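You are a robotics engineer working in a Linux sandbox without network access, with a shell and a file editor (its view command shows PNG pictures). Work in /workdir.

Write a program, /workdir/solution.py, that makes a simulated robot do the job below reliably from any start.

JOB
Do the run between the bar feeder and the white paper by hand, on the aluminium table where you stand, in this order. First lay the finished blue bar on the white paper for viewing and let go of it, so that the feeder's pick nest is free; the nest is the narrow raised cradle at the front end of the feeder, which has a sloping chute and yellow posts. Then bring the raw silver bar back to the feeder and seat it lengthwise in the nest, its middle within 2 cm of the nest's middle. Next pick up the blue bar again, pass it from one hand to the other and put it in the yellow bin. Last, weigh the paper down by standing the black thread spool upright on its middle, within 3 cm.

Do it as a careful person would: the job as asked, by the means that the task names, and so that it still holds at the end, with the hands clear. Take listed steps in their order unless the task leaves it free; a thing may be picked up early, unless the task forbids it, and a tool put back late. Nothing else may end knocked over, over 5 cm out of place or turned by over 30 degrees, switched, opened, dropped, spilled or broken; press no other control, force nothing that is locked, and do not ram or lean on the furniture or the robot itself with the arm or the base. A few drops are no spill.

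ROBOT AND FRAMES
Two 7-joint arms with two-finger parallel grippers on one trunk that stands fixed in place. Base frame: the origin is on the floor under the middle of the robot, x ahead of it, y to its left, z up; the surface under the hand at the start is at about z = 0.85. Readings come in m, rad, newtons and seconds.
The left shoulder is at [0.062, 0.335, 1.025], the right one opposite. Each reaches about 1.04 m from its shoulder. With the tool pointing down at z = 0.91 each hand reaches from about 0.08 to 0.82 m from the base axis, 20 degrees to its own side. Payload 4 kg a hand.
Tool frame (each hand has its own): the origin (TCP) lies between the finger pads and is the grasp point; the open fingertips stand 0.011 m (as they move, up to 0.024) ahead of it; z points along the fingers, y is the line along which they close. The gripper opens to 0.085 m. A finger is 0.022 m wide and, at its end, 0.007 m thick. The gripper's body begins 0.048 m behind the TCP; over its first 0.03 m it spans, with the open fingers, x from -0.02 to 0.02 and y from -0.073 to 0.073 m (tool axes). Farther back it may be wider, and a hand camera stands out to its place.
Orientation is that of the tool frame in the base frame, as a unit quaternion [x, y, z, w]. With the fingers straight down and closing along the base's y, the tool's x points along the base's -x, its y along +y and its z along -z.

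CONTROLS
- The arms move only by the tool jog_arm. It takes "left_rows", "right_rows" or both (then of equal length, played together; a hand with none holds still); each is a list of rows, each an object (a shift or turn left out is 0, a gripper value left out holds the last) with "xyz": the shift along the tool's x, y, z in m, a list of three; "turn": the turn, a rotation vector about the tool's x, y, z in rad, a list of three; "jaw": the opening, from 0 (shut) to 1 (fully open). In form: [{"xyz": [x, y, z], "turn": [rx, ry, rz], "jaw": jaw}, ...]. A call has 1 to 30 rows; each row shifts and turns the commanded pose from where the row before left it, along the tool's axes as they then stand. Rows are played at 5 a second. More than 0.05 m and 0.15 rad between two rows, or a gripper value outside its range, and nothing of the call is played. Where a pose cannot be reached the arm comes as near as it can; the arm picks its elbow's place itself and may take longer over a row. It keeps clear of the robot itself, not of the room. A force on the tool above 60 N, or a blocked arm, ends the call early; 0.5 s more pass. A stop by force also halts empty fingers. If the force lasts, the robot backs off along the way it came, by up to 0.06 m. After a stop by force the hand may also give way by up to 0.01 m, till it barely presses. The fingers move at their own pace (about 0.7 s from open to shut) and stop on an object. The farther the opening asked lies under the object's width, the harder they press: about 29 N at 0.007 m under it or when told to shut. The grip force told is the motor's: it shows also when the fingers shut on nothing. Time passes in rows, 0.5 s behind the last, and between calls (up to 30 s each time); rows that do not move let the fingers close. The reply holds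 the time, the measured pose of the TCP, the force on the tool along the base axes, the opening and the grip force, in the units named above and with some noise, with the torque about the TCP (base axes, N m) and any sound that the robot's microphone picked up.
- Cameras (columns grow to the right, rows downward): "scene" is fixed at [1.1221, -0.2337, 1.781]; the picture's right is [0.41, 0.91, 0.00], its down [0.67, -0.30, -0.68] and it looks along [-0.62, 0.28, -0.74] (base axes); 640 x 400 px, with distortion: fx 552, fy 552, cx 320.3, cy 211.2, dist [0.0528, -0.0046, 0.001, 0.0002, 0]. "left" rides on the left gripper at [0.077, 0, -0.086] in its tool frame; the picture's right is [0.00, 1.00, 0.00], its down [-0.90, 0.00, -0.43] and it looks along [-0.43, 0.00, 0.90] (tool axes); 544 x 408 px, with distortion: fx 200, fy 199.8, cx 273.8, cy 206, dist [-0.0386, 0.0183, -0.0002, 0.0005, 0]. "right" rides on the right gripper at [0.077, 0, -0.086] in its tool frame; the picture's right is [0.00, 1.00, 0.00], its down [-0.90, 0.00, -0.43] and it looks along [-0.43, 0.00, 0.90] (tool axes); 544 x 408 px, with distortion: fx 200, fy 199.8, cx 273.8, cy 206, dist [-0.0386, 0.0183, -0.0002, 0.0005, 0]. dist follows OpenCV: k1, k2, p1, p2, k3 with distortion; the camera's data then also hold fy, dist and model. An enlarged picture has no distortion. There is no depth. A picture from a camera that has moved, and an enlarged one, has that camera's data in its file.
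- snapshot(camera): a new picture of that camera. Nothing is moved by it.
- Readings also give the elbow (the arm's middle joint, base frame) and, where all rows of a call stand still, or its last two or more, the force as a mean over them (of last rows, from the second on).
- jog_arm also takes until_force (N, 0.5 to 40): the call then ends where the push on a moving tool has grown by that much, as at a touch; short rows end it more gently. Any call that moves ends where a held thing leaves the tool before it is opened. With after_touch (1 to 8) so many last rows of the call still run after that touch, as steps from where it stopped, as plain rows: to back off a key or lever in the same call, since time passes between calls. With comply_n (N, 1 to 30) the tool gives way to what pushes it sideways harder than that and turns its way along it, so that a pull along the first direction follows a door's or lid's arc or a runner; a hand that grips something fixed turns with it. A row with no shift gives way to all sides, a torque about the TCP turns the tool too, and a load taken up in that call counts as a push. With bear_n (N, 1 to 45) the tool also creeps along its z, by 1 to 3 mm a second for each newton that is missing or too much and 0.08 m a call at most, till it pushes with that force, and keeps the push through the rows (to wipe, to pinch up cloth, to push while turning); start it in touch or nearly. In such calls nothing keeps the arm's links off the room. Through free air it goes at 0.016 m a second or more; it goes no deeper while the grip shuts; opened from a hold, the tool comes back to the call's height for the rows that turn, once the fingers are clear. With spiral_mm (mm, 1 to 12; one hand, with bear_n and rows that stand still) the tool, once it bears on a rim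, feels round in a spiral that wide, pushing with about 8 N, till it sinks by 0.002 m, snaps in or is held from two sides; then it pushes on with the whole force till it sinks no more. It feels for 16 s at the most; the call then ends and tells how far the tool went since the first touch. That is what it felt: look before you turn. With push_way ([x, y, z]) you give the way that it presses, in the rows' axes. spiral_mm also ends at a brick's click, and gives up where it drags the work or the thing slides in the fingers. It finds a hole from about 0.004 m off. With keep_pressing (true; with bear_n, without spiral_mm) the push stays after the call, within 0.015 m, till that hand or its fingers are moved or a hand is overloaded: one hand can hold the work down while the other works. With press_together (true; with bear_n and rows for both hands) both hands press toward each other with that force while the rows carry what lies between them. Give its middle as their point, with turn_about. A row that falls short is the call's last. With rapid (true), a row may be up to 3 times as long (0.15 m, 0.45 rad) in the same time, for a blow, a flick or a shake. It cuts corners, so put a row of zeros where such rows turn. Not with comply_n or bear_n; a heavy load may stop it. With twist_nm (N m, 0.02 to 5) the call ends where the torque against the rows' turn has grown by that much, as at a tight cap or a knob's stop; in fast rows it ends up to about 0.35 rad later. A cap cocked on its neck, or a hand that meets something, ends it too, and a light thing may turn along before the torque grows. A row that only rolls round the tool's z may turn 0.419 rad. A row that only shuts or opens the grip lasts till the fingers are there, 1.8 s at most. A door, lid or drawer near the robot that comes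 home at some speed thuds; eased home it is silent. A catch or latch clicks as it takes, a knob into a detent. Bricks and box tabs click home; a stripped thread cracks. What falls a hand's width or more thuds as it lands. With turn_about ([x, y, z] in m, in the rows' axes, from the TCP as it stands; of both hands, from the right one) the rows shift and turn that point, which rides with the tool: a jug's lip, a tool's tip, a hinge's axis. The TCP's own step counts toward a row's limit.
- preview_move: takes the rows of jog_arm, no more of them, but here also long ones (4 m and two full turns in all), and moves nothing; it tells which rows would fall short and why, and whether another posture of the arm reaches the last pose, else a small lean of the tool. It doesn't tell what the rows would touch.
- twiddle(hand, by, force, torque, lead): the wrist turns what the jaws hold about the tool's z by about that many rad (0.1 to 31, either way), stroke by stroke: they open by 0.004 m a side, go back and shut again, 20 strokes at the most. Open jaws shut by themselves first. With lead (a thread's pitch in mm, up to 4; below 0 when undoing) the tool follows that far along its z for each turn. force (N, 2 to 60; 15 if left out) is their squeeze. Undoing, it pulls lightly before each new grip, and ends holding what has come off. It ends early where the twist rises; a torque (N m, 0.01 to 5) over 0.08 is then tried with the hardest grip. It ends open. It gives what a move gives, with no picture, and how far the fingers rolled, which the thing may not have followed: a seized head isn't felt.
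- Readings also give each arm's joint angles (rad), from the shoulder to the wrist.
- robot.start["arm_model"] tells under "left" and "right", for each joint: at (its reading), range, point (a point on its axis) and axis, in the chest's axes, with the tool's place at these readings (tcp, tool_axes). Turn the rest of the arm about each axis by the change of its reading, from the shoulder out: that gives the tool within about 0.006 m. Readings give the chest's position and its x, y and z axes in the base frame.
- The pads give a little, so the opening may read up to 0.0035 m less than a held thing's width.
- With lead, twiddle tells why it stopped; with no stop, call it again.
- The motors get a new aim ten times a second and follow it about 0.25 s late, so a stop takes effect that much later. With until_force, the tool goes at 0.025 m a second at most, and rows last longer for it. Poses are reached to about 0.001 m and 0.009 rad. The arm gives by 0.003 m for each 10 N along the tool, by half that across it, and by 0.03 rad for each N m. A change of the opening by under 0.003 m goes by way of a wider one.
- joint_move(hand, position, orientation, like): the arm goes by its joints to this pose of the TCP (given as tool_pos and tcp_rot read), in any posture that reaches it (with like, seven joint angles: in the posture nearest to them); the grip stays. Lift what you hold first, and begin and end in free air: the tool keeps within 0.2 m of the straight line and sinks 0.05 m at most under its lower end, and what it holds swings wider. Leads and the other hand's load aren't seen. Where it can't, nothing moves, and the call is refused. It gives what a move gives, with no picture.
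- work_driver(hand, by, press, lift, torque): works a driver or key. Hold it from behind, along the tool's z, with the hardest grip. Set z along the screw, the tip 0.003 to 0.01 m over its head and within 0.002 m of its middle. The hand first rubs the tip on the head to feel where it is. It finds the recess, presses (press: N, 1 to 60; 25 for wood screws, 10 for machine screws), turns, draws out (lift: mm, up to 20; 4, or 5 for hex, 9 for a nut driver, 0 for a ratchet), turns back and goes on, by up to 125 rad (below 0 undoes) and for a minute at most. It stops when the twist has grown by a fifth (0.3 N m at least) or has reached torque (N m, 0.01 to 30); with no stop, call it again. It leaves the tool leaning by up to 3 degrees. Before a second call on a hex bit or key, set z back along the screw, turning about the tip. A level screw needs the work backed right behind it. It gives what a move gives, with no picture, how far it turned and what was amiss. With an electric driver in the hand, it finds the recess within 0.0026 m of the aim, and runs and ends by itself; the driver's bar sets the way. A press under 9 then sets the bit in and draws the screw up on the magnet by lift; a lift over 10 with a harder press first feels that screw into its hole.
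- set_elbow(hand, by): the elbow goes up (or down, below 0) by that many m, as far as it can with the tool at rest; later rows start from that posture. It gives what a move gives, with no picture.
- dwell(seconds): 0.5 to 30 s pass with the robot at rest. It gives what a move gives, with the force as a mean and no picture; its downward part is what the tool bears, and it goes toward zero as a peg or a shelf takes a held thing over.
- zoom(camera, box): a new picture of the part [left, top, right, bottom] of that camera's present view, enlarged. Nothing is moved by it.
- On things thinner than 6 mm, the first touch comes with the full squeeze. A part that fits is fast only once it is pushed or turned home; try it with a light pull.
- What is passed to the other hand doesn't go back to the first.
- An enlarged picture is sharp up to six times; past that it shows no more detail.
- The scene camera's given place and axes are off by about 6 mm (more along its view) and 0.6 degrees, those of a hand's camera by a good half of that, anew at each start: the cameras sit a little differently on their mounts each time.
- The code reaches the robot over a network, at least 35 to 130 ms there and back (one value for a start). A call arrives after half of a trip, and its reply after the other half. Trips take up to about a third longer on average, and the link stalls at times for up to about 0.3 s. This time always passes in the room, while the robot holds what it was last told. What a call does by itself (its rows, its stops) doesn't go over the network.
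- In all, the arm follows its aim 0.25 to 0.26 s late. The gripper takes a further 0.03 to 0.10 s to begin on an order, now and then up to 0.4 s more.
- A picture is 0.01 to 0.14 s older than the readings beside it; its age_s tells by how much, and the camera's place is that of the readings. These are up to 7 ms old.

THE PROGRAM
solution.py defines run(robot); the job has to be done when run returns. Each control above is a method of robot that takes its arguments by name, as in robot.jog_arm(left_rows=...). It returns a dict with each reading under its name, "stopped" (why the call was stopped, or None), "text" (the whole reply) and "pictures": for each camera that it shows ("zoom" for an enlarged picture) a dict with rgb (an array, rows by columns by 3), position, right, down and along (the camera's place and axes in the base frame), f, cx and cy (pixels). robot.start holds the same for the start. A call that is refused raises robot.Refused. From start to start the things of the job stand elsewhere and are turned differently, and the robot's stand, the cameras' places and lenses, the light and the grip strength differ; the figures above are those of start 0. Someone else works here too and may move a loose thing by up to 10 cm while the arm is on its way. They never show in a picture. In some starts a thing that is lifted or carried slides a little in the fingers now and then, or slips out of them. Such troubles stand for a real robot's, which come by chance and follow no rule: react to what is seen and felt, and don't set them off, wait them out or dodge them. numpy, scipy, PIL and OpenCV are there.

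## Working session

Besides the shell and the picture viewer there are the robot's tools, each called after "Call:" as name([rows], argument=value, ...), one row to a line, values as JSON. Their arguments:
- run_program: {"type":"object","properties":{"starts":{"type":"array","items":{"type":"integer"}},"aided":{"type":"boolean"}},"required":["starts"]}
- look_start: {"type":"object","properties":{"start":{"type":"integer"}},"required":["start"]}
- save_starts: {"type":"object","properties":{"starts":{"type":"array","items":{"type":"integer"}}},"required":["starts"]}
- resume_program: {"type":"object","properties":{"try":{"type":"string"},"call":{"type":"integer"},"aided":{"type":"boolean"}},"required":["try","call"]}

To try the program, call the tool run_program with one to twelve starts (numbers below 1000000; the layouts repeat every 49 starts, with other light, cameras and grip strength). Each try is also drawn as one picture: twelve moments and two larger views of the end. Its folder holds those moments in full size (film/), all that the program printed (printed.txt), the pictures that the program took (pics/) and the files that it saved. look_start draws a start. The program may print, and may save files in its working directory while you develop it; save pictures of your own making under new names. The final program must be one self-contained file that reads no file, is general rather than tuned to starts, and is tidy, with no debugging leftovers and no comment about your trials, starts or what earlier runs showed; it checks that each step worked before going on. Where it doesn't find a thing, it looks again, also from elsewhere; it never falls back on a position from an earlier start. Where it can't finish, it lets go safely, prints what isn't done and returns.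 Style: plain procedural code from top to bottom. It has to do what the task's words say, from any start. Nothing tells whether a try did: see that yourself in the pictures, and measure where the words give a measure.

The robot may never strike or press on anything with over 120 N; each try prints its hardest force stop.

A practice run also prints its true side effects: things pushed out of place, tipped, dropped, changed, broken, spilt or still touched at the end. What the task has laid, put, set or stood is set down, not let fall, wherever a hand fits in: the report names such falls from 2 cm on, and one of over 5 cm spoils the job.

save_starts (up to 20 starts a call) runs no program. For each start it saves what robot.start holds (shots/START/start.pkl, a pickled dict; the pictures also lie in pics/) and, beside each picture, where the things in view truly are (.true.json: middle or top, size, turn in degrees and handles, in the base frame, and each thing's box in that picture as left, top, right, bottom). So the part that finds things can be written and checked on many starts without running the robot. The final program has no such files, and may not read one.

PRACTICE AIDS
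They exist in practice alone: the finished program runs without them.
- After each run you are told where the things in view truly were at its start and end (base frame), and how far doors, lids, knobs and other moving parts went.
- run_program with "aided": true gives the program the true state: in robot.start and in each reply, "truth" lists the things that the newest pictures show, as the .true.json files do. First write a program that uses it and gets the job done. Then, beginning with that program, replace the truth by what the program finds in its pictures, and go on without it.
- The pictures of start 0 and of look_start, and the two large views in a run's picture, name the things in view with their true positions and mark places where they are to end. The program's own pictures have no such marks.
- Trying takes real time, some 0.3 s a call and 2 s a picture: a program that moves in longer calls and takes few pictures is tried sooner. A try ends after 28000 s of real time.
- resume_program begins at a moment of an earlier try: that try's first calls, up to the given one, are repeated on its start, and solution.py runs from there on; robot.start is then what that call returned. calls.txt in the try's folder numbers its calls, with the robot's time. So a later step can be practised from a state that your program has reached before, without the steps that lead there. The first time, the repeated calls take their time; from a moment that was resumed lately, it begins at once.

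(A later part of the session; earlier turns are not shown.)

```bash
cd /workdir && cat src/a_base.py
```

```text
"""Blue bar to the paper, raw bar into the nest, blue bar by handover to the bin, spool on the paper.

Poses are 4 x 4 matrices in the base frame. Shapes are written in millimetres and used in metres.
A solid is (pose, half sizes, corner radius); the hand is a set of balls.
"""
import heapq
import itertools

import cv2
import numpy as np
from scipy.optimize import least_squares
from scipy.spatial.transform import Rotation

MM = 0.001
TABLE = 0.85
UP = np.array([0.0, 0.0, 1.0])
DOWN = np.diag([1.0, -1.0, -1.0])
FULL_OPENING = 0.085
PINCH = np.array([0.0, 0.0, 0.014])  # where the fingertips hold a bar, in the tool frame
WRIST_BACK, UPPER_ARM, FOREARM, ARM_RADIUS = 0.3095, 0.4208, 0.3143, 0.07
FULL_SPAN = 0.724  # from shoulder to wrist; any more and the elbow may lock straight
OTHER = {"left": "right", "right": "left"}
SHOULDER = {"left": np.array([0.062, 0.335, 1.025]), "right": np.array([0.062, -0.335, 1.025])}

BARS = ("blue bar", "raw bar")
BAR, CHAMFER = np.array([52.5, 12.5, 12.5]) * MM, 1.7 * MM
PAPER = np.array([108.0, 139.7, 0.0]) * MM
SPOOL_RADIUS = {"black spool": 35.5 * MM, "white spool": 28.5 * MM}
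SPOOL_HEIGHT = 90 * MM
BIN_FLOOR, OVER_BIN = 4 * MM, 136 * MM
NEST_HEIGHT = 76 * MM
NEST_SLOPE = np.radians(38)

# For each thing to be carried: its width, the openings to take and to leave it with, and how far the empty hand
# and the loaded hand draw away from where it rests.
WIDTH = {"blue bar": 0.025, "raw bar": 0.025, "black spool": 0.071}
OPENINGS = {"blue bar": (0.033, 0.041, 0.052), "raw bar": (0.033, 0.041, 0.052), "black spool": (FULL_OPENING,)}
RELEASE = {"blue bar": 0.04, "raw bar": 0.04, "black spool": FULL_OPENING}
HOVER = {"blue bar": 0.05, "raw bar": 0.05, "black spool": 0.075}
LIFT = {"blue bar": 0.045, "raw bar": 0.045, "black spool": 0.056}

# Feeder parts as (x0, x1, y0, y1, z0, z1) from the middle of a seated bar; x runs along the nest.
FEEDER_LEVEL = {
    "end stop": (-65, -54.5, -19.5, 16, -76, 24.5),
    "beam": (-65, 195, -25, 22, -76, -35),
    "web": (-54, 195, -8, 18, -35, -20),
    "near rail": (35, 51, 22, 228, -76, -58),
    "far rail": (185, 201, 22, 228, -76, -58),
    "near strut": (43, 53, 133, 149, -58, 112),
    "near post": (37, 47, 196, 216, -58, 125),
    "far post": (189, 199, 196, 216, -58, 125),
    "near post head": (37, 47, 188, 226, 125, 184),
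    "far post head": (189, 199, 188, 226, 125, 184),
    "cover": (196, 480, -25, 44, -76, 40.5),
    "room wall": (-900, 900, 311, 400, -900, 900),
    "side desk": (-300, 900, -1500, -940, -900, 400),
}
FEEDER_HULL = (-80, 480, -55, 240, -76, 130)
TABLE_TOP = (-450, 500, -890, 311, -76, 400)
# The same for the parts that follow the slope: y runs up the chute, z stands out of it.
FEEDER_SLOPED = {
    "floor": (-54, 195, -17.7, 12.7, -19, -12.7),
    "flap": (-54, -19.4, 13, 33, -17, -12.9),
    "near lip": (-54, -19.4, -17.6, -12.6, -12.7, 3.6),
    "far lip": (17, 180, -17.6, -12.6, -12.7, 3.6),
    "ram": (180, 196, -12, 12, -12, 11),
    "chute": (53.5, 182.5, 13, 252, -19, -12.7),
    "near chute wall": (53.5, 63, 16, 252, -12.7, 10.8),
    "far chute wall": (173, 182.5, 16, 252, -12.7, 10.8),
    "near sensor": (-41.5, -31.5, -39, -17.6, -7.5, 2.5),
    "far sensor": (132, 142, -39, -17.6, -7.5, 2.5),
}
# The bin, from the middle of its base; its low front is at +x.
BIN_PARTS = {
    "back": (-117.5, -110, -75, 75, 0, 125),
    "back lip": (-117.5, -101, -75, 75, 105, 125),
    "front": (109, 116, -75, 75, 0, 80),
    "one corner": (112, 117.5, 61, 75, 0, 125),
    "other corner": (112, 117.5, -75, -61, 0, 125),
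    "one side": (-117.5, 117.5, 71, 75, 0, 125),
    "other side": (-117.5, 117.5, -75, -71, 0, 125),
    "one foot": (-117.5, 117.5, 68.5, 75, 0, 70),
    "other foot": (-117.5, 117.5, -75, -68.5, 0, 70),
}
# A hand as an obstacle to the other, in its tool frame.
HAND_PARTS = {
    "fingers": (-11.5, 11.5, -42, 42, -25, 24),
    "links": (-20, 20, -73, 73, -100, -18),
    "body": (-46, 46, -46, 46, -350, -55),
    "camera": (-56, 101, -48, 48, -165, -72),
}
PALM = (-19, 19, -40, 40, -100, -53)


class Trouble(Exception):
    """Something didn't go as planned; the step may be tried again."""


# ---------------------------------------------------------------- geometry

def make_pose(position=(0.0, 0.0, 0.0), rotation=None):
    position = np.asarray(position, float)
    rotation = np.eye(3) if rotation is None else rotation
    pose = np.zeros(np.broadcast_shapes(position.shape[:-1], rotation.shape[:-2]) + (4, 4))
    pose[..., :3, :3], pose[..., :3, 3], pose[..., 3, 3] = rotation, position, 1.0
    return pose


def turn(vector):
    return Rotation.from_rotvec(np.reshape(vector, (-1, 3))).as_matrix().reshape(np.shape(vector) + (3,))


def turn_vector(rotation):
    return Rotation.from_matrix(rotation).as_rotvec()


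def about(axis, angle):
    return turn(np.multiply.outer(angle, np.eye(3)["xyz".index(axis)]))


def unit(vector):
    return vector / np.maximum(np.linalg.norm(vector, axis=-1, keepdims=True), 1e-12)


def wrap(angle):
    return (angle + np.pi) % (2 * np.pi) - np.pi


def grid(*values):
    return [axis.ravel().astype(float) for axis in np.meshgrid(*values, indexing="ij")]


def flat_pose(x, y, z, yaw):
    return make_pose(np.stack(np.broadcast_arrays(x, y, z), -1), about("z", yaw))


def yaw_of(pose):
    return np.arctan2(pose[..., 1, 0], pose[..., 0, 0])


def shifted(pose, shift):
    pose = pose.copy()
    pose[..., :3, 3] += shift
    return pose


def apply(pose, points):
    return points @ np.swapaxes(pose[..., :3, :3], -1, -2) + pose[..., None, :3, 3]


def corners(half):
    return np.array(list(itertools.product((-1, 1), repeat=3))) * half


def ring(radius, height, count=24):
    angle = np.arange(count) * 2 * np.pi / count
    return np.column_stack([radius * np.cos(angle), radius * np.sin(angle), np.full(count, height)])


def part_solids(pose, parts):
    limits = [np.reshape(part, (3, 2)) * MM for part in parts]
    return [(pose @ make_pose(box.mean(1)), (box[:, 1] - box[:, 0]) / 2, 0.0) for box in limits]


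def seat_of(feeder):
    return feeder @ make_pose(rotation=about("x", NEST_SLOPE))


def resting_height(name):
    return SPOOL_HEIGHT / 2 if name in SPOOL_RADIUS else BAR[2]


def solids_of(name, pose):
    if name == "feeder":
        return part_solids(pose, FEEDER_LEVEL.values()) + part_solids(seat_of(pose), FEEDER_SLOPED.values())
    if name == "bin":
        return part_solids(pose, BIN_PARTS.values())
    if name in SPOOL_RADIUS:
        thread = (pose @ make_pose([0, 0, -5 * MM]), np.array([0, 0, SPOOL_HEIGHT / 2 - 5 * MM]), SPOOL_RADIUS[name])
        return [thread, (pose, np.array([0, 0, SPOOL_HEIGHT / 2]), 14 * MM)]
    return [] if name == "paper" else [(pose, BAR, 0.0)]


TABLE_SOLID = (make_pose([1.0, 0.0, TABLE - 0.5]), np.array([2.0, 2.0, 0.5]), 0.0)


def obstacles(world, without=None):
    """The solids of all that stands on the table."""
    return [solid for name, pose in world["things"].items() if name != without for solid in solids_of(name, pose)]


def over_table(world, points, margin):
    pose, half, _ = part_solids(world["things"]["feeder"], [TABLE_TOP])[0]
    return np.all(np.abs((points - pose[:3, 3]) @ pose[:3, :2]) < half[:2] - margin, -1)


def distance_to(solid, points):
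    """From each of a list of points to the solid; zero or less inside it."""
    pose, half, radius = solid
    local = pose[:3, :3].T.astype(np.float32) @ (points - pose[:3, 3].astype(np.float32)).T
    x, y, z = np.maximum(np.abs(local) - half[:, None].astype(np.float32), 0)
    return np.sqrt(np.maximum(np.sqrt(x * x + y * y) - radius, 0) ** 2 + z * z)


def clearance(poses, balls, solids):
    """The least gap, up to 40 mm, between the solids and the balls carried to each of a list of poses."""
    gap = np.full(len(poses), 40 * MM)
    for first in range(0, len(poses), 300):
        points = apply(poses[first:first + 300], balls[:, :3]).reshape(-1, 3).astype(np.float32)
        middle, spread = points.mean(0, keepdims=True), np.linalg.norm(points - points.mean(0), axis=1).max()
        for solid in solids:
            if distance_to(solid, middle)[0] < spread + 0.12:
                near = (distance_to(solid, points).reshape(-1, len(balls)) - balls[:, 3]).min(1)
                gap[first:first + 300] = np.minimum(gap[first:first + 300], near)
    return gap


def hidden(eye, points, solids, slack=1.5 * MM):
    """Which points have one of the solids between them and the eye."""
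    blocked = np.zeros(len(points), bool)
    length = np.linalg.norm(points - eye, axis=1)
    for pose, half, radius in solids:
        size = half + [0.9 * radius, 0.9 * radius, 0] - 0.2 * MM
        origin = (eye - pose[:3, 3]) @ pose[:3, :3]
        way = unit(points - eye) @ pose[:3, :3] + 1e-12
        first, second = (-size - origin) / way, (size - origin) / way
        enter, leave = np.minimum(first, second).max(1), np.maximum(first, second).min(1)
        blocked |= (enter < leave) & (enter > 0) & (enter < length - slack)
    return blocked


# ---------------------------------------------------------------- the hand and the arm

def fingertip(opening):
    """How far the fingertips stand ahead of the TCP; they swing on links 57.5 mm long."""
    return np.sqrt(0.0575 ** 2 - (opening / 2 - 0.0055) ** 2) - 0.033


def hand_balls(opening):
    """The hand as rows of (x, y, z, radius) in the tool frame."""
    inner, tip = opening / 2 / MM, fingertip(opening) / MM
    driver = np.interp(inner, [0, 21, 42.5], [-62, -71, -87])
    bones = [((-7.5, -2.5, 2.5, 7.5), (inner + 3.75, tip - 3.5), (inner + 3.75, tip - 34), 7, 3.75),
             ((-3.5, 3.5), (inner + 10, tip - 11), (inner + 10, tip - 40), 5, 4),
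             ((-6, 6), (inner + 23, tip - 50), (60, driver), 5, 8),
             ((-12.5, 0, 12.5), (inner + 7, tip - 47), (13, -74), 5, 7),
             ((-8, 8), (9, -57), (9, -57), 1, 12),
             ((0,), (19, -76), (19, -95), 2, 23)]
    balls = [(x, side * y, z, radius) for xs, first, last, count, radius in bones
             for x in xs for side in (-1, 1) for y, z in np.linspace(first, last, count)]
    balls += [(0, 0, z, 39) for z in (-120, -145, -170)] + [(0, 0, z, 48) for z in range(-200, -331, -32)]
    balls += [(80, 0, -95, 21), (55, 0, -112, 9), (-38, 0, -90, 18), (-38, 0, -106, 18)]
    balls += [(57, y, -147, 16) for y in (-32, -11, 11, 32)]
    return np.array(balls) * MM


def body_balls(name):
    """A bar or spool as balls in its own frame."""
    if name in SPOOL_RADIUS:
        points = np.vstack([ring(SPOOL_RADIUS[name] - 8 * MM, z * MM, 14) for z in (-37, -17, 3, 25)])
        return np.column_stack([points, np.full(len(points), 8 * MM)])
    x, y, z = grid(np.linspace(-47.5, 47.5, 12), (-7.5, 7.5), (-7.5, 7.5))
    return np.column_stack([x, y, z, np.full(len(x), 5)]) * MM


def swing_of(axis):
    """The shortest turn from straight down to this direction, as a rotation vector."""
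    return unit(np.cross(-UP, axis)) * np.arccos(np.clip(-axis[..., 2:], -1, 1))


def wrist_of(poses):
    return poses[..., :3, 3] - WRIST_BACK * poses[..., :3, 2]


def bearing_of(hand, poses):
    way = poses[..., :3, 3] - SHOULDER[hand]
    return np.arctan2(way[..., 1], way[..., 0])


def twist_of(hand, poses):
    """The tool's roll, zero with the camera turned away from the shoulder; the last joint ends near pi."""
    level = np.swapaxes(turn(swing_of(poses[..., :3, 2])), -1, -2) @ poses[..., :3, :3]
    return wrap(yaw_of(level) - bearing_of(hand, poses))


def strain(hand, poses):
    """Zero for easy poses, growing toward the arm's limits, infinite beyond them."""
    way = wrist_of(poses) - SHOULDER[hand]
    span = np.linalg.norm(way, axis=-1, keepdims=True)
    along = np.clip((span ** 2 + UPPER_ARM ** 2 - FOREARM ** 2) / (2 * span), 0, UPPER_ARM)
    raised = unit(UP - unit(way) * unit(way)[..., 2:])
    elbow = unit(way) * along + raised * np.sqrt(UPPER_ARM ** 2 - along ** 2)
    forearm, fingers = unit(way - elbow), poses[..., :3, 2]
    bend = np.arccos(np.clip(np.sum(forearm * fingers, -1), -1, 1))
    fold = np.sum(np.cross(unit(np.cross(UP, way)), forearm) * fingers, -1)
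    roll = np.arccos(np.clip(np.sum(unit(np.cross(fingers, forearm)) * poses[..., :3, 1], -1), -1, 1))
    load = np.stack([1 + (span[..., 0] - FULL_SPAN) / 0.038, (0.36 - span[..., 0]) / 0.07, (bend - 1.8) / 0.2,
                     (0.5 - fold) / 0.8, (np.abs(twist_of(hand, poses)) - 1.7) / 0.9,
                     (0.2 - wrist_of(poses)[..., 0]) / 0.1, (0.25 - np.hypot(way[..., 0], way[..., 1])) / 0.08,
                     (fingers[..., 2] + 0.6) / 0.4, (roll - 2.3) / 0.6 * (bend > 0.5)])
    return np.where(load.max(0) > 1, np.inf, np.sum(np.maximum(load, 0) ** 2, 0))


def arm_at(world, hand, angles):
    """At these joint angles: a point on each joint's axis, these axes, and the tool's pose."""
    model = world["robot"].start["arm_model"][hand]
    points, axes = np.array(model["point"])[..., None], np.array(model["axis"])
    turns = turn(axes * (angles - model["at"])[:, None])
    links = [make_pose(world["reply"]["chest position"], np.transpose(world["reply"]["chest axes"]))]
    for joint in make_pose((points - turns @ points)[..., 0], turns):
        links.append(links[-1] @ joint)
    tool, links = links[-1] @ make_pose(model["tcp"], np.transpose(model["tool_axes"])), np.array(links[:-1])
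    return (links[:, :3, :3] @ points)[..., 0] + links[:, :3, 3], (links[:, :3, :3] @ axes[..., None])[..., 0], tool


def arm_along(world, hand, path):
    """The joint angles and the links' gap to the room along the path; the arm goes with the least joint motion."""
    angles, links = [np.array(world["reply"][hand + "_joint angles"])], []
    for pose in [*path, path[-1]]:
        points, axes, tool = arm_at(world, hand, angles[-1])
        rates = np.hstack([np.cross(axes, tool[:3, 3] - points), axes])
        error = np.r_[(pose - tool)[:3, 3], turn_vector(pose[:3, :3] @ tool[:3, :3].T)]
        angles.append(angles[-1] + rates @ np.linalg.solve(rates.T @ rates + 1e-4 * np.eye(6), error))
        links += [(points[1] + points[3]) / 2, points[3], (points[3] + points[5]) / 2]
    gaps = clearance(make_pose(links), np.array([[0, 0, 0, ARM_RADIUS]]), obstacles(world))
    return np.array(angles[:-1]), gaps.reshape(-1, 3).min(1)


def leaning_pose(position, lean, heading=0.0):
    """The tool pointing down, then leant outward along the heading, with the camera on top."""
    return make_pose(position, about("z", heading) @ about("y", -lean) @ DOWN)


def path_between(hand, first, last, step, step_turn):
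    """Poses along a straight line, eased at both ends, that never roll the last joint through its end."""
    ends = np.array([first, last])
    swing = swing_of(ends[:, :3, 2])
    roll = twist_of(hand, ends) + bearing_of(hand, ends)
    size = max(np.linalg.norm(last[:3, 3] - first[:3, 3]) / step,
               (np.linalg.norm(swing[1] - swing[0]) + abs(roll[1] - roll[0])) / step_turn)
    pace = np.r_[0.4, np.ones(int(size)), 0.4] if size > 0.8 else np.ones(1)
    share = np.cumsum(pace) / pace.sum()
    rotation = turn(swing[0] + np.outer(share, swing[1] - swing[0])) @ about("z", roll[0] + share * (roll[1] - roll[0]))
    return make_pose(first[:3, 3] + np.outer(share, last[:3, 3] - first[:3, 3]), rotation @ DOWN)


def path_through(hand, poses, step=0.04, step_turn=0.12):
    """Poses along the lines from each pose to the next, drawn in where they would stretch the arm too far."""
    legs = [(first, last) for first, last in zip(poses, poses[1:]) if not np.allclose(first, last)] or [poses[-2:]]
    path = np.concatenate([path_between(hand, first, last, step, step_turn) for first, last in legs])
    way = wrist_of(path) - SHOULDER[hand]
    return shifted(path, unit(way) * np.minimum(FULL_SPAN + MM - np.linalg.norm(way, axis=1, keepdims=True), 0))


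def tool_pose(world, hand):
    reply = world["reply"]
    return make_pose(reply[hand + "_tool_pos"], Rotation.from_quat(reply[hand + "_tcp_rot"]).as_matrix())


def opening_of(world, hand):
    return float(np.clip(world["reply"][hand + "_opening"], 0, FULL_OPENING))


def held_pose(world, hand):
    return tool_pose(world, hand) @ np.linalg.inv(world["held"][hand][1])


def load_balls(world, hand):
    """The hand with what it holds."""
    balls = hand_balls(opening_of(world, hand))
    if hand in world["held"]:
        name, grip = world["held"][hand]
        body = body_balls(name)
        balls = np.vstack([balls, np.column_stack([apply(np.linalg.inv(grip), body[:, :3]), body[:, 3]])])
    return balls


# ---------------------------------------------------------------- pictures

def camera_pose(world, camera):
    if camera in SHOULDER:
        return tool_pose(world, camera) @ world["mount"][camera]
    picture = world["robot"].start["pictures"][camera]
    axes = np.column_stack([picture["right"], picture["down"], picture["along"]])
    return make_pose(picture["position"], Rotation.from_matrix(axes).as_matrix())


def project(view, points):
    local = (points - view["pose"][:3, 3]) @ view["pose"][:3, :3]
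    return local[..., :2] / np.maximum(local[..., 2:], 1e-3) * view["f"] + view["centre"]


def rays(view, pixels):
    flat = (np.asarray(pixels, float) - view["centre"]) / view["f"]
    return unit(np.concatenate([flat, np.ones_like(flat[..., :1])], -1) @ view["pose"][:3, :3].T)


def at_height(view, pixels, height):
    way, eye = rays(view, pixels), view["pose"][:3, 3]
    return eye + way * (height - eye[2]) / np.minimum(way[..., 2:], -1e-3)


def make_view(world, camera, picture):
    """A picture without distortion, with the camera's pose and a mask of what the hands leave free."""
    rgb = np.ascontiguousarray(picture["rgb"], np.uint8)
    height, width = rgb.shape[:2]
    free = np.ones((height, width), np.uint8)
    if picture.get("dist") is not None:
        lens = np.array([[picture["f"], 0, picture["cx"]], [0, picture["fy"], picture["cy"]], [0, 0, 1]], float)
        ideal = lens.copy()
        ideal[1, 1] = picture["f"]
        maps = cv2.initUndistortRectifyMap(lens, np.array(picture["dist"], float), None, ideal, (width, height),
                                           cv2.CV_32FC1)
        rgb = cv2.remap(rgb, *maps, cv2.INTER_CUBIC, borderMode=cv2.BORDER_REPLICATE)
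        free = cv2.remap(free, *maps, cv2.INTER_NEAREST)
    view = {"camera": camera, "rgb": rgb, "f": float(picture["f"]), "centre": np.array([picture["cx"], picture["cy"]]),
            "pose": camera_pose(world, camera), "maps": {}}
    pixels = np.stack(np.meshgrid(np.arange(1.5, width, 4), np.arange(1.5, height, 4)), -1)
    way = rays(view, pixels).astype(np.float32)
    for hand in SHOULDER:
        balls = load_balls(world, hand)
        offset = apply(tool_pose(world, hand), balls[:, :3]) - view["pose"][:3, 3]
        span, radius = np.linalg.norm(offset, axis=1), balls[:, 3] + 2 * MM
        keep = (span > radius + 0.01) & ((hand != camera) | (balls[:, 2] > -0.08))
        covered = (way @ unit(offset[keep]).T.astype(np.float32) > np.sqrt(1 - (radius / span)[keep] ** 2)).any(-1)
        free[cv2.resize(covered.astype(np.uint8), (width, height), interpolation=cv2.INTER_NEAREST) > 0] = 0
    view["free"] = cv2.erode(free, np.ones((5, 5), np.uint8), borderValue=0)
    return view


def wide_view(world, camera):
    return make_view(world, camera, world["robot"].snapshot(camera=camera)["pictures"][camera])


def close_view(world, hand, point, radius):
    """An enlarged picture of the ball of this radius round the point."""
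    lens = world["robot"].start["pictures"][hand]
    height, width = lens["rgb"].shape[:2]
    camera = {"pose": camera_pose(world, hand), "f": lens["f"], "centre": np.array([lens["cx"], lens["cy"]])}
    half = lens["f"] * radius / np.linalg.norm(point - camera["pose"][:3, 3])
    half = np.clip(half, height / 12, height / 2) * np.array([width / height, 1])
    middle = np.clip(project(camera, point), half, np.array([width, height]) - half)
    box = [int(round(value)) for value in (*(middle - half), *(middle + half))]
    return make_view(world, hand, world["robot"].zoom(camera=hand, box=box)["pictures"]["zoom"])


def new_world(robot):
    """What the program knows: readings, the poses of things, which are measured, grips, and spots used to regrip."""
    mount = make_pose([0.077, 0.0, -0.086], about("y", np.radians(-25.5)) @ about("z", np.pi / 2))
    return {"robot": robot, "reply": robot.start, "mount": {hand: mount for hand in SHOULDER},
            "things": {}, "measured": set(), "held": {}, "spots": [], "passed": False}
```

```bash
cd /workdir && cat src/b_fit.py
```

```text
# ---------------------------------------------------------------- fitting shapes to pictures

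def colour_mask(view, colour):
    """Where the picture has this colour, as 0 or 1."""
    if colour not in view["maps"]:
        smooth = cv2.GaussianBlur(view["rgb"], (0, 0), 0.7)
        hue, strength, light = cv2.split(cv2.cvtColor(smooth, cv2.COLOR_RGB2HSV))
        mask = {"blue": (hue > 94) & (hue < 120) & (strength > 95) & (light > 25),
                "yellow": (hue > 16) & (hue < 34) & (strength > 140) & (light > 50),
                "red": ((hue < 9) | (hue > 171)) & (strength > 105) & (light > 45),
                "glare": (light > 252) & (strength < 8),
                "black": (light < 0.45 * np.percentile(light, 80)) & ((strength < 110) | (light < 25))}[colour]
        view["maps"][colour] = (mask & (view["free"] > 0)).astype(np.float32)
    return view["maps"][colour]


def edge_field(rgb, free):
    """Edge direction as (cos, sin) of the doubled angle, near 1 long on any clear edge whatever its contrast."""
    smooth = cv2.GaussianBlur(rgb.astype(np.float32), (0, 0), 0.9)
    across, down = cv2.Sobel(smooth, -1, 1, 0, scale=0.125), cv2.Sobel(smooth, -1, 0, 1, scale=0.125)
    field = np.dstack([(across ** 2 - down ** 2).mean(2), 2 * (across * down).mean(2)])
    power = np.linalg.norm(field, axis=2)
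    noise = 12 * np.median(power[free > 0]) + 0.5 if free.any() else 1.0
    level = 0.5 * (cv2.dilate(power, np.ones((5, 5), np.uint8)) + power) + noise
    return (field * (free / level)[..., None]).astype(np.float32)


def edge_map(view, blur):
    """The view's edge field, spread over about 2 ** blur pixels."""
    if ("edges", blur) not in view["maps"]:
        view["maps"]["edges", blur] = (cv2.GaussianBlur(edge_map(view, 0), (0, 0), 2 ** (blur - 1)) if blur
                                       else edge_field(view["rgb"], view["free"]))
    return view["maps"]["edges", blur]


def read_map(view, image, points):
    """The image's values where the points, an array of (poses, samples, 3), fall in the view; 0 outside."""
    pixels = np.clip(project(view, points), -9, 9999).astype(np.float32)
    return np.concatenate([cv2.remap(image, pixels[first:first + 30000], None, cv2.INTER_LINEAR)
                           for first in range(0, len(pixels), 30000)])


def share_of(views, colour, points):
    """What share of the points show this colour, of those that the hands leave in sight."""
    seen = sum(read_map(view, view["free"], points[None]).sum() for view in views)
    return sum(read_map(view, colour_mask(view, colour), points[None]).sum() for view in views) / max(seen, 1)


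def box_edges(half, centre=np.eye(4)):
    points = apply(centre, corners(half))
    return [(points[i], points[j]) for i, j in itertools.combinations(range(8), 2) if i ^ j in (1, 2, 4)]


def edge_samples(segments, spacing):
    """Points along the segments, and the direction of the edge at each."""
    points, directions = [], []
    for first, last in segments:
        count = int(np.clip(round(np.linalg.norm(last - first) / spacing), 1, 24))
        points += [first + (last - first) * (index + 0.5) / count for index in range(count)]
        directions += [unit(last - first)] * count
    return np.array(points), np.array(directions)


def loop_edges(points):
    return list(zip(points, np.roll(points, 1, 0)))


def rectangle(half_x, half_y, height):
    return np.array([(x * half_x, y * half_y, height) for x, y in ((-1, -1), (1, -1), (1, 1), (-1, 1))])


BAR_SIDES = [np.roll(rectangle(*(np.roll(BAR, -axis)[:2] - CHAMFER), side * BAR[axis - 1]), axis, 1)
             for axis in range(3) for side in (-1, 1)]
BAR_CORNERS = np.vstack(BAR_SIDES)
THREAD = np.vstack([ring(radius, z, 32) for radius, z in ((32.5, -42), (35.3, -37), (34.5, 29), (30, 34))]) * MM


def outline_of(name):
    """The edges by which the thing is recognised, in its own frame."""
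    if name == "feeder":
        level = [FEEDER_LEVEL[part] for part in ("end stop", "near rail", "near post", "cover")]
        solids = part_solids(np.eye(4), level) + part_solids(seat_of(np.eye(4)), FEEDER_SLOPED.values())
        return edge_samples([edge for pose, half, _ in solids for edge in box_edges(half, pose)], 7 * MM)
    if name == "paper":
        return edge_samples(loop_edges(rectangle(*PAPER)), 10 * MM)
    if name == "bin":
        rim, floor = loop_edges(rectangle(116.5, 74, 125) * MM), loop_edges(rectangle(110.5, 68.5, 4) * MM)
        front = np.array([(114, -60, 76), (114, 60, 76)]) * MM
        return edge_samples([rim[0], rim[1], rim[3], front] + floor, 8 * MM)
    return edge_samples([edge for side in BAR_SIDES for edge in loop_edges(side)], 3 * MM)


def edge_score(views, outline, pose, solids, trials, blur=0.0):
    """For each trial pose near this pose, how well the outline agrees with the edges, and how much of it shows."""
    points, directions = outline
    total, count = np.zeros(len(trials)), 0
    for view in views:
        eye, placed = view["pose"][:3, 3], apply(pose, points)
        seen = (read_map(view, view["free"], placed[None])[0] > 0) & ~hidden(eye, placed, solids)
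        if seen.sum() < 8:
            continue
        way = unit(project(view, apply(pose, points + directions * MM)[seen]) - project(view, placed[seen]))
        normal = np.column_stack([way[:, 1] ** 2 - way[:, 0] ** 2, -2 * way[:, 0] * way[:, 1]])
        spread = blur * view["f"] / np.linalg.norm(placed[seen].mean(0) - eye)
        field = edge_map(view, int(np.clip(round(np.log2(max(2 * spread, 1))), 0, 5)))
        total += np.sum(read_map(view, field, apply(trials, points[seen])) * normal, (1, 2))
        count += seen.sum()
    return total / (count + 30)


def fit_edges(views, outline, pose, solids_at, doubt, rounds=14):
    """The pose near this one that best meets the edges, and its score.

    The doubt is how far to search, along and about the pose's own axes; a zero holds that freedom.
    """
    random = np.random.default_rng(0)
    doubt = np.array(doubt, float)
    spread = np.diag(doubt ** 2)
    for _ in range(rounds):
        steps = random.multivariate_normal(np.zeros(6), spread, 240) * (doubt > 0)
        steps[0] = 0
        trials = pose @ make_pose(steps[:, :3], turn(steps[:, 3:]))
        blur = 0.3 * np.sqrt(np.trace(spread[:3, :3]) / np.count_nonzero(doubt[:3]))
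        best = steps[np.argsort(-edge_score(views, outline, pose, solids_at(pose), trials, blur))[:16]]
        pose = pose @ make_pose(best[:, :3].mean(0), turn(best[:, 3:].mean(0)))
        spread = 0.3 * spread + 0.8 * np.cov(best.T)
    return pose, edge_score(views, outline, pose, solids_at(pose), pose[None])[0]


def fit_thing(world, name, views, starts, doubt, screens=()):
    """The best edge fit from any of the start poses, and its score."""
    others, outline = obstacles(world, without=name) + list(screens), outline_of(name)

    def solids_at(pose):
        return others + ([(pose, BAR - 0.7 * MM, 0.0)] if name in BARS else solids_of(name, pose) * (name != "bin"))

    return max((fit_edges(views, outline, start, solids_at, doubt) for start in starts), key=lambda fit: fit[1])


def in_plane(shift, yaw):
    return [shift, shift, 0, 0, 0, yaw]


def unmasked(view):
    return dict(view, free=np.ones_like(view["free"]), maps={})


def mount_error(views, mount):
    """How a hand camera really sits, from where it sees the pads of the fully open fingers."""
    inner, outer, tip, root = 42.5, 50, 11, -26.5
    lines = [((11, inner, root), (11, inner, tip - 4)), ((11, outer, root), (11, outer, tip - 4)),
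             ((-11, inner, root), (-11, inner, tip - 4)), ((-7, inner, tip), (7, inner, tip)),
             ((11, inner, root), (11, outer, root))]
    segments = [apply(np.linalg.inv(mount), np.array(line) * [MM, side * MM, MM]) for line in lines for side in (-1, 1)]
    whole = [dict(unmasked(view), pose=np.eye(4)) for view in views]
    seen, score = fit_edges(whole, edge_samples(segments, 1.5 * MM), np.eye(4), lambda at: [], [3 * MM] * 3 + [0] * 3)
    return np.linalg.inv(seen) if score > 0.27 else np.eye(4)


COMPASS = ring(1.0, 0.0, 32)[:, :2]


def silhouette(view, colour, point, radius, solids):
    """How far the blob of this colour round the point reaches each way, and where it may go on unseen."""
    mask = np.zeros_like(view["free"])
    scale = view["f"] / np.linalg.norm(point - view["pose"][:3, 3])
    cv2.circle(mask, np.clip(project(view, point), -9999, 9999).astype(int).tolist(), int(radius * scale), 1, -1)
    speck = np.ones((max(1, int(2 * MM * scale)) | 1,) * 2, np.uint8)
    whole = cv2.morphologyEx(colour_mask(view, colour).astype(np.uint8), cv2.MORPH_OPEN, speck)
    _, labels = cv2.connectedComponents(whole)
    areas = np.bincount(labels[(mask > 0) & (whole > 0)], minlength=1)
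    if areas.max() < 12:
        return None
    rows, columns = np.nonzero(np.isin(labels, np.flatnonzero(areas > 0.2 * areas.max())))
    pixels = np.column_stack([columns, rows])
    hull = cv2.convexHull(pixels.astype(np.int32))[:, 0]
    ends = hull[np.argmax(hull @ COMPASS.T, 0)]
    cut = cv2.erode(view["free"], np.ones((7, 7), np.uint8), borderValue=0)[ends[:, 1], ends[:, 0]] == 0
    eye = view["pose"][:3, 3]
    cut |= hidden(eye, eye + rays(view, ends + 3 * COMPASS) * view["f"] / scale, solids, slack=0.03)
    reach = np.sum(ends * COMPASS, 1) + 0.3
    return {"view": view, "reach": reach, "cut": cut, "middle": pixels.mean(0), "scale": scale}


def hull_gaps(blobs, points):
    """By how many millimetres the points' picture reaches beyond each blob, each way."""
    gaps = []
    for blob in blobs:
        gap = ((project(blob["view"], points) @ COMPASS.T).max(0) - blob["reach"]) / blob["scale"] / MM
        gaps.append(np.where(blob["cut"], np.minimum(gap, 0), gap))
    return np.concatenate(gaps)


def fit_hull(blobs, points, starts, freedoms, grain=1.0):
    """The best of the poses, reached from the starts, that give the points these silhouettes, and its misfit in mm."""
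    def moved(start, values):
        step = np.zeros(6)
        step[freedoms] = values
        return start @ make_pose(step[:3] * 0.05, turn(step[3:]))

    fits = []
    for start in starts:
        result = least_squares(lambda values: hull_gaps(blobs, apply(moved(start, values), points)),
                               np.zeros(len(freedoms)), loss="soft_l1", f_scale=grain, max_nfev=30)
        fits.append((result.cost, moved(start, result.x), np.percentile(np.abs(result.fun), 70)))
    return min(fits, key=lambda fit: fit[0])[1:]


def crossing_of(blobs, height):
    """Where the lines of sight to the blobs meet, drawn weakly toward this height."""
    matrix, target = 0.002 * np.outer(UP, UP), 0.002 * height * UP
    for blob in blobs:
        way = rays(blob["view"], blob["middle"])
        across = np.eye(3) - np.outer(way, way)
        matrix, target = matrix + across, target + across @ blob["view"]["pose"][:3, 3]
    return np.linalg.solve(matrix, target)


def blobs_in(views, colour, point, radius, solids=()):
    return [blob for blob in (silhouette(view, colour, point, radius, solids) for view in views) if blob]


def upright_bar(pose):
    """The same bar with its z through whichever long side faces most upward."""
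    options = pose @ make_pose(rotation=about("x", np.arange(4) * np.pi / 2))
    return options[np.argmax(options[:, 2, 2])]


def lies_flat(pose):
    return abs(pose[2, 3] - TABLE - BAR[2]) < 4 * MM and abs(pose[2, 0]) < 0.1


def laid_flat(pose):
    return flat_pose(pose[0, 3], pose[1, 3], TABLE + BAR[2], yaw_of(pose))


def measure_blue_bar(world, views, guess):
    """One view tells how the bar has shifted on the face it lies on; several give any attitude."""
    blobs = blobs_in(views, "blue", guess[:3, 3], 0.07, obstacles(world, without="blue bar"))
    if len(blobs) < min(len(views), 2):
        return None
    if len(views) == 1:
        pose, misfit = fit_hull(blobs, BAR_CORNERS, [guess], [0, 1, 5])
        pose, score = fit_thing(world, "blue bar", views, [guess, pose], in_plane(MM, 0.015))
        return pose if score > (0.2 if misfit < 3.0 else 0.38) else None
    yaw, rise, roll = grid(np.radians([0, 45, 90, 135]), np.radians([0, 75]), np.radians([0, 45]))
    starts = make_pose(crossing_of(blobs, guess[2, 3]), about("z", yaw) @ about("y", rise) @ about("x", roll))
    pose, misfit = fit_hull(blobs, BAR_CORNERS, starts, [0, 1, 2, 3, 4, 5])
    if misfit > 3.0:
        return None
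    flat, flat_score = fit_thing(world, "blue bar", views, [laid_flat(pose)], in_plane(2 * MM, 0.03))
    pose, score = fit_thing(world, "blue bar", views, [pose], [MM, MM, MM, 0.08, 0.02, 0.02])
    return flat if lies_flat(pose) or flat_score > score else upright_bar(pose)


def has_room(world, name, pose):
    """Whether the thing fits here without cutting into any other."""
    return clearance(pose[None], body_balls(name), obstacles(world, without=name) + [TABLE_SOLID])[0] > -4 * MM


def measure_raw_bar(world, views, guess):
    starts = guess @ flat_pose(*grid(np.array([-8, 0, 8]) * MM, np.array([-5, 0, 5]) * MM), 0.0, 0.0)
    pose, score = fit_thing(world, "raw bar", views, starts, in_plane(2 * MM, 0.04))
    return pose if score > 0.37 and has_room(world, "raw bar", pose) else None


def measure_paper(world, views, guess):
    """Glare on the table may hide a part of the outline; the table's own corner must not be taken for it."""
    starts = guess @ flat_pose(*grid((-0.015, 0, 0.015), (-0.015, 0, 0.015)), 0.0, 0.0)
    pose, score = fit_thing(world, "paper", views, starts, in_plane(4 * MM, 0.03))
    border = apply(pose, 1.05 * outline_of("paper")[0])
    needed = max(0.22, 0.36 * (1 - share_of(views, "glare", border)))
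    return pose if score > needed and over_table(world, border, 0.06).all() else None


def measure_bin(world, views, guess):
    blobs = blobs_in(views, "yellow", guess[:3, 3] + 0.06 * UP, 0.08)
    if not blobs:
        return None
    points = corners(np.array([116.5, 74, 62.5]) * MM) + 62.5 * MM * UP
    starts = flat_pose(*crossing_of(blobs, TABLE + 0.08)[:2], TABLE, np.radians([0, 45, 90, 135]))
    starts = np.array([guess, fit_hull(blobs, points, starts, [0, 1, 5], grain=3.0)[0]])
    starts = np.concatenate([starts, starts @ flat_pose(0.0, 0.0, 0.0, np.pi)])
    pose, score = fit_thing(world, "bin", views, starts, in_plane(3 * MM, 0.02))
    return pose if score > 0.25 else None


def standing_spool(views, name, guess):
    """A standing spool is found by its red core, and told from the other by the thread round that."""
    blobs = blobs_in(views, "red", guess[:3, 3] + 0.043 * UP, 0.025)
    if not blobs:
        return None
    points = np.vstack([ring(13.6 * MM, 45 * MM), ring(13.6 * MM, 39 * MM)])
    start = flat_pose(*crossing_of(blobs, TABLE + 0.088)[:2], TABLE + SPOOL_HEIGHT / 2, yaw_of(guess))
    pose, misfit = fit_hull(blobs, points, [start], [0, 1])
    black = share_of(views, "black", apply(pose, ring(21 * MM, 36 * MM))) > 0.35
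    return pose if misfit < 1 + 3 / blobs[0]["scale"] / MM and black == (name == "black spool") else None


def red_width(view, pose):
    """How wide the red shows at the lower end of a spool in this pose."""
    across = unit(np.cross(pose[:3, 2], pose[:3, 3] - view["pose"][:3, 3]))
    y, z = np.meshgrid(np.arange(-25, 26) * MM, np.arange(-54, -41, 2) * MM)
    points = pose[:3, 3] + y[..., None] * across + z[..., None] * pose[:3, 2]
    return read_map(view, colour_mask(view, "red"), points).max(0).sum() * MM


def lying_spool(world, views, guess):
    """The black spool on its side is found by its contour; its foot is the end with the wider red disc."""
    blobs = blobs_in(views, "black", guess[:3, 3], 0.05)
    if not blobs:
        return None
    radius, others = SPOOL_RADIUS["black spool"], obstacles(world, without="black spool")

    def fit(start, shift, yaw):
        order = cv2.convexHull(project(views[0], apply(start, THREAD)).astype(np.float32), returnPoints=False)
        contour = edge_samples(loop_edges(THREAD[order[:, 0]]), 4 * MM)
        return fit_edges(views[:1], contour, start, lambda pose: others, [0, shift, shift, yaw, 0, 0], rounds=10)

    x, y, yaw = grid((-0.015, 0.015), (-0.015, 0.015), np.radians(np.arange(0, 180, 30)))
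    middle = crossing_of(blobs, TABLE + radius)
    starts = flat_pose(middle[0] + x, middle[1] + y, TABLE + radius, yaw) @ make_pose(rotation=about("y", np.pi / 2))
    pose = max((fit(start, 8 * MM, 0.15) for start in starts), key=lambda found: found[1])[0]
    ends = pose, pose @ make_pose([0, 0, -8 * MM], about("x", np.pi))
    width, end = max((red_width(view, ends[end]), end) for view in views for end in (0, 1))
    pose, score = fit(ends[end if width > 34 * MM else 1 - end], 3 * MM, 0.05)
    return pose if score > 0.3 and share_of(views, "black", apply(pose, 0.7 * THREAD)) > 0.7 else None


def measure_spool(world, views, guess):
    pose = standing_spool(views, "black spool", guess) if guess[2, 2] > 0.7 or len(views) > 1 else None
    return lying_spool(world, views, guess) if pose is None else pose


def measure(world, name, views, guess):
    """The thing's pose as these close views show it near the guess; None if they don't show it there."""
    if name == "feeder":
        pose, score = fit_thing(world, name, views, [guess], in_plane(2.5 * MM, 0.01))
        return pose if score > 0.23 else None
    return {"blue bar": measure_blue_bar, "raw bar": measure_raw_bar, "black spool": measure_spool,
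            "bin": measure_bin, "paper": measure_paper}[name](world, views, guess)


def measure_in_hand(world, hand, view):
    """A held bar can only slide between the pads and swivel on them. It is taken to stay unless the view says not."""
    name, known, tool = world["held"][hand][0], held_pose(world, hand), tool_pose(world, hand)
    views, palm, pinch = [unmasked(view)], part_solids(tool, [PALM]), tool @ make_pose(PINCH)
    swivel, sag = grid(np.radians([-24, -12, 0, 12, 24]), np.array([0, 6]) * MM)
    swivelled = pinch @ make_pose(np.outer(sag, UP), about("y", swivel)) @ np.linalg.inv(pinch) @ known
    slides = (np.linalg.inv(known) @ pinch)[0, 3] + np.arange(-56, 57, 7) * MM
    starts = [*swivelled, *(known @ make_pose(np.outer(slides, [1, 0, 0])))]
    stayed = fit_thing(world, name, views, [known], [MM, 0.6 * MM, 0.5 * MM, 0.005, 0.008, 0.01], palm)
    slid = fit_thing(world, name, views, starts, [2 * MM, 0.6 * MM, 1.5 * MM, 0.005, 0.04, 0.01], palm)
    pose, score = slid if slid[1] > stayed[1] + 0.025 else stayed
    return pose if score > 0.25 else known


# ---------------------------------------------------------------- finding things on the table

def peaks_of(scores, points, apart, count):
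    """The indices of the best-scoring points that lie apart from each other."""
    scores, found = scores.astype(float), []
    while len(found) < count and scores.max() > 0:
        found.append(int(np.argmax(scores)))
        scores[np.linalg.norm(points - points[found[-1]], axis=1) < apart] = 0
    return found


def colour_peaks(views, colour, size, heights, count):
    """Points over the table at which several views show a blob of this colour and about this size."""
    points = np.column_stack(grid(np.arange(0.2, 1.1, 0.006), np.arange(-0.8, 0.8, 0.006), TABLE + np.array(heights)))
    votes = np.zeros(len(points))
    for view in views:
        pixels = size * view["f"] / np.linalg.norm(view["pose"][:3, 3] - [0.6, 0.0, TABLE])
        near, far = (cv2.GaussianBlur(colour_mask(view, colour), (0, 0), pixels * k) for k in (0.5, 1.5))
        votes += np.sqrt(np.clip(2 * read_map(view, near - 0.7 * far, points[:, None])[:, 0], 0, 1.5))
    return [(points[index], votes[index]) for index in peaks_of(votes, points, 2 * size, count)]


def rectangle_peaks(views, half, height, solids, count):
    """Poses at which the views show the edges of a level rectangle at this height, best first."""
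    cell = max(0.002, half[0] / 27)
    x, y = np.meshgrid(np.arange(0.15, 1.1, cell), np.arange(-0.6, 0.75, cell))
    points = np.dstack([x, y, np.full_like(x, height)])
    field, weight = 0.0, 0.6
    for view in views:
        coloured = cv2.dilate(colour_mask(view, "yellow") + colour_mask(view, "blue"), np.ones((5, 5)))
        free = read_map(view, view["free"] * (coloured == 0), points)
        coarse = points[::4, ::4]
        blocked = hidden(view["pose"][:3, 3], coarse.reshape(-1, 3), solids, slack=-0.01).reshape(coarse.shape[:2])
        free[cv2.resize(blocked.astype(np.float32), x.shape[::-1]) > 0] = 0
        sharp = min(1.0, view["f"] * cell / (view["pose"][2, 3] - height))
        field = field + sharp * edge_field(read_map(view, view["rgb"], points), free)
        weight = weight + sharp * free
    field = cv2.GaussianBlur((field / weight[..., None]).astype(np.float32), (0, 0), 1.2)
    reach = int(np.linalg.norm(half[:2]) / cell) + 2
    ends = rectangle(half[0], half[1], 0.0)
    best, best_yaw = np.zeros(x.shape), np.zeros(x.shape)
    for yaw in np.arange(0, np.pi, 2.5 / reach):
        sides = []
        for index in range(4):
            first, last = ends[[index, (index + 1) % 4]] @ about("z", yaw).T / cell + reach
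            line = np.zeros((2 * reach + 1,) * 2, np.uint8)
            cv2.line(line, np.rint(first[:2] * 16).astype(int).tolist(), np.rint(last[:2] * 16).astype(int).tolist(),
                     255, 1, cv2.LINE_AA, 4)
            facing = (field @ np.float32([-np.cos(2 * yaw), -np.sin(2 * yaw)])) * (-1) ** index
            sides.append(cv2.filter2D(facing, -1, (line / line.sum()).astype(np.float32)))
        score = np.mean(np.sqrt(np.maximum(sides, 0)), 0) ** 2
        best_yaw[score > best] = yaw
        best = np.maximum(best, score)
    points = points.reshape(-1, 3)
    return [(flat_pose(*points[index], best_yaw.flat[index]), best.flat[index])
            for index in peaks_of(best.ravel(), points, half[0], count)]


def feeder_guesses(world, views):
    """The yellow posts give the feeder's rough place for each way it may be turned; its edges tell which is right."""
    posts = np.array([(42, 206, z) for z in range(-50, 180, 45)] + [(194, y, 178) for y in (195, 206, 217)]) * MM
    thin = []
    for view in views:
        yellow = colour_mask(view, "yellow")
        wide = cv2.dilate(cv2.morphologyEx(yellow, cv2.MORPH_OPEN, np.ones((25, 25))), np.ones((15, 15)))
        thin.append(cv2.GaussianBlur(cv2.dilate(yellow * (1 - wide), np.ones((3, 3))), (0, 0), 2))
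    for yaw in sorted(np.radians(np.arange(-40, 41, 5)), key=abs):
        trials = flat_pose(*grid(np.arange(0.4, 1.1, 0.007), np.arange(-0.3, 0.7, 0.007)), TABLE + NEST_HEIGHT, yaw)
        votes = sum(read_map(view, mask, apply(trials, posts)).mean(1) for view, mask in zip(views, thin))
        for index in peaks_of(votes, trials[:, :3, 3], 0.02, 5):
            pose, score = fit_thing(world, "feeder", hand_views(views), [trials[index]], in_plane(8 * MM, 0.02))
            if score > 0.24:
                yield pose


def raw_bar_guesses(world, views):
    """The feeder is full of bright edges, so places in the open count for more."""
    hull, fits = part_solids(world["things"]["feeder"], [FEEDER_HULL]), []
    for pose, _ in rectangle_peaks(views, BAR, TABLE + 2 * BAR[2], obstacles(world, without="raw bar"), 16):
        pose = laid_flat(pose)
        if over_table(world, pose[:3, 3], 0.0) and has_room(world, "raw bar", pose):
            pose, score = fit_thing(world, "raw bar", views, [pose], in_plane(2 * MM, 0.04))
            behind = np.mean([hidden(view["pose"][:3, 3], pose[None, :3, 3], hull) for view in views])
            fits.append((score * (1 - 0.4 * behind), pose))
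    return [pose for _, pose in sorted(fits, key=lambda fit: -fit[0])]


def hand_views(views):
    return [view for view in views if view["camera"] != "scene"]


def guesses(world, name, views):
    """Rough poses at which these wide views may show the thing, the likeliest first."""
    if name == "feeder":
        return list(itertools.islice(feeder_guesses(world, views), 1))
    if name == "blue bar":
        found = [make_pose(point) for point, _ in colour_peaks(views, "blue", 0.025, [0.015, 0.04, 0.065, 0.09], 4)]
    elif name == "bin":
        found = [make_pose(point - 0.06 * UP) for point, _ in colour_peaks(views, "yellow", 0.12, [0.06], 2)]
    elif name in SPOOL_RADIUS:
        peaks = colour_peaks(views, "red", 0.028, [0.088], 5)
        found = [standing_spool(hand_views(views), name, make_pose(point - 0.043 * UP))
                 for point, votes in peaks if votes > 0.3 * len(views)]
        if name == "black spool":
            found += [make_pose(point) for point, _ in colour_peaks(views, "black", 0.06, [SPOOL_HEIGHT / 2], 4)]
    elif name == "paper":
        found = [pose for pose, _ in rectangle_peaks(hand_views(views), PAPER, TABLE, obstacles(world), 6)
                 if over_table(world, apply(pose, corners(PAPER)), 0.06).all()]
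    else:
        found = raw_bar_guesses(world, hand_views(views))
    return [pose for pose in found if pose is not None and over_table(world, pose[:3, 3], 0.0)][:3]
```

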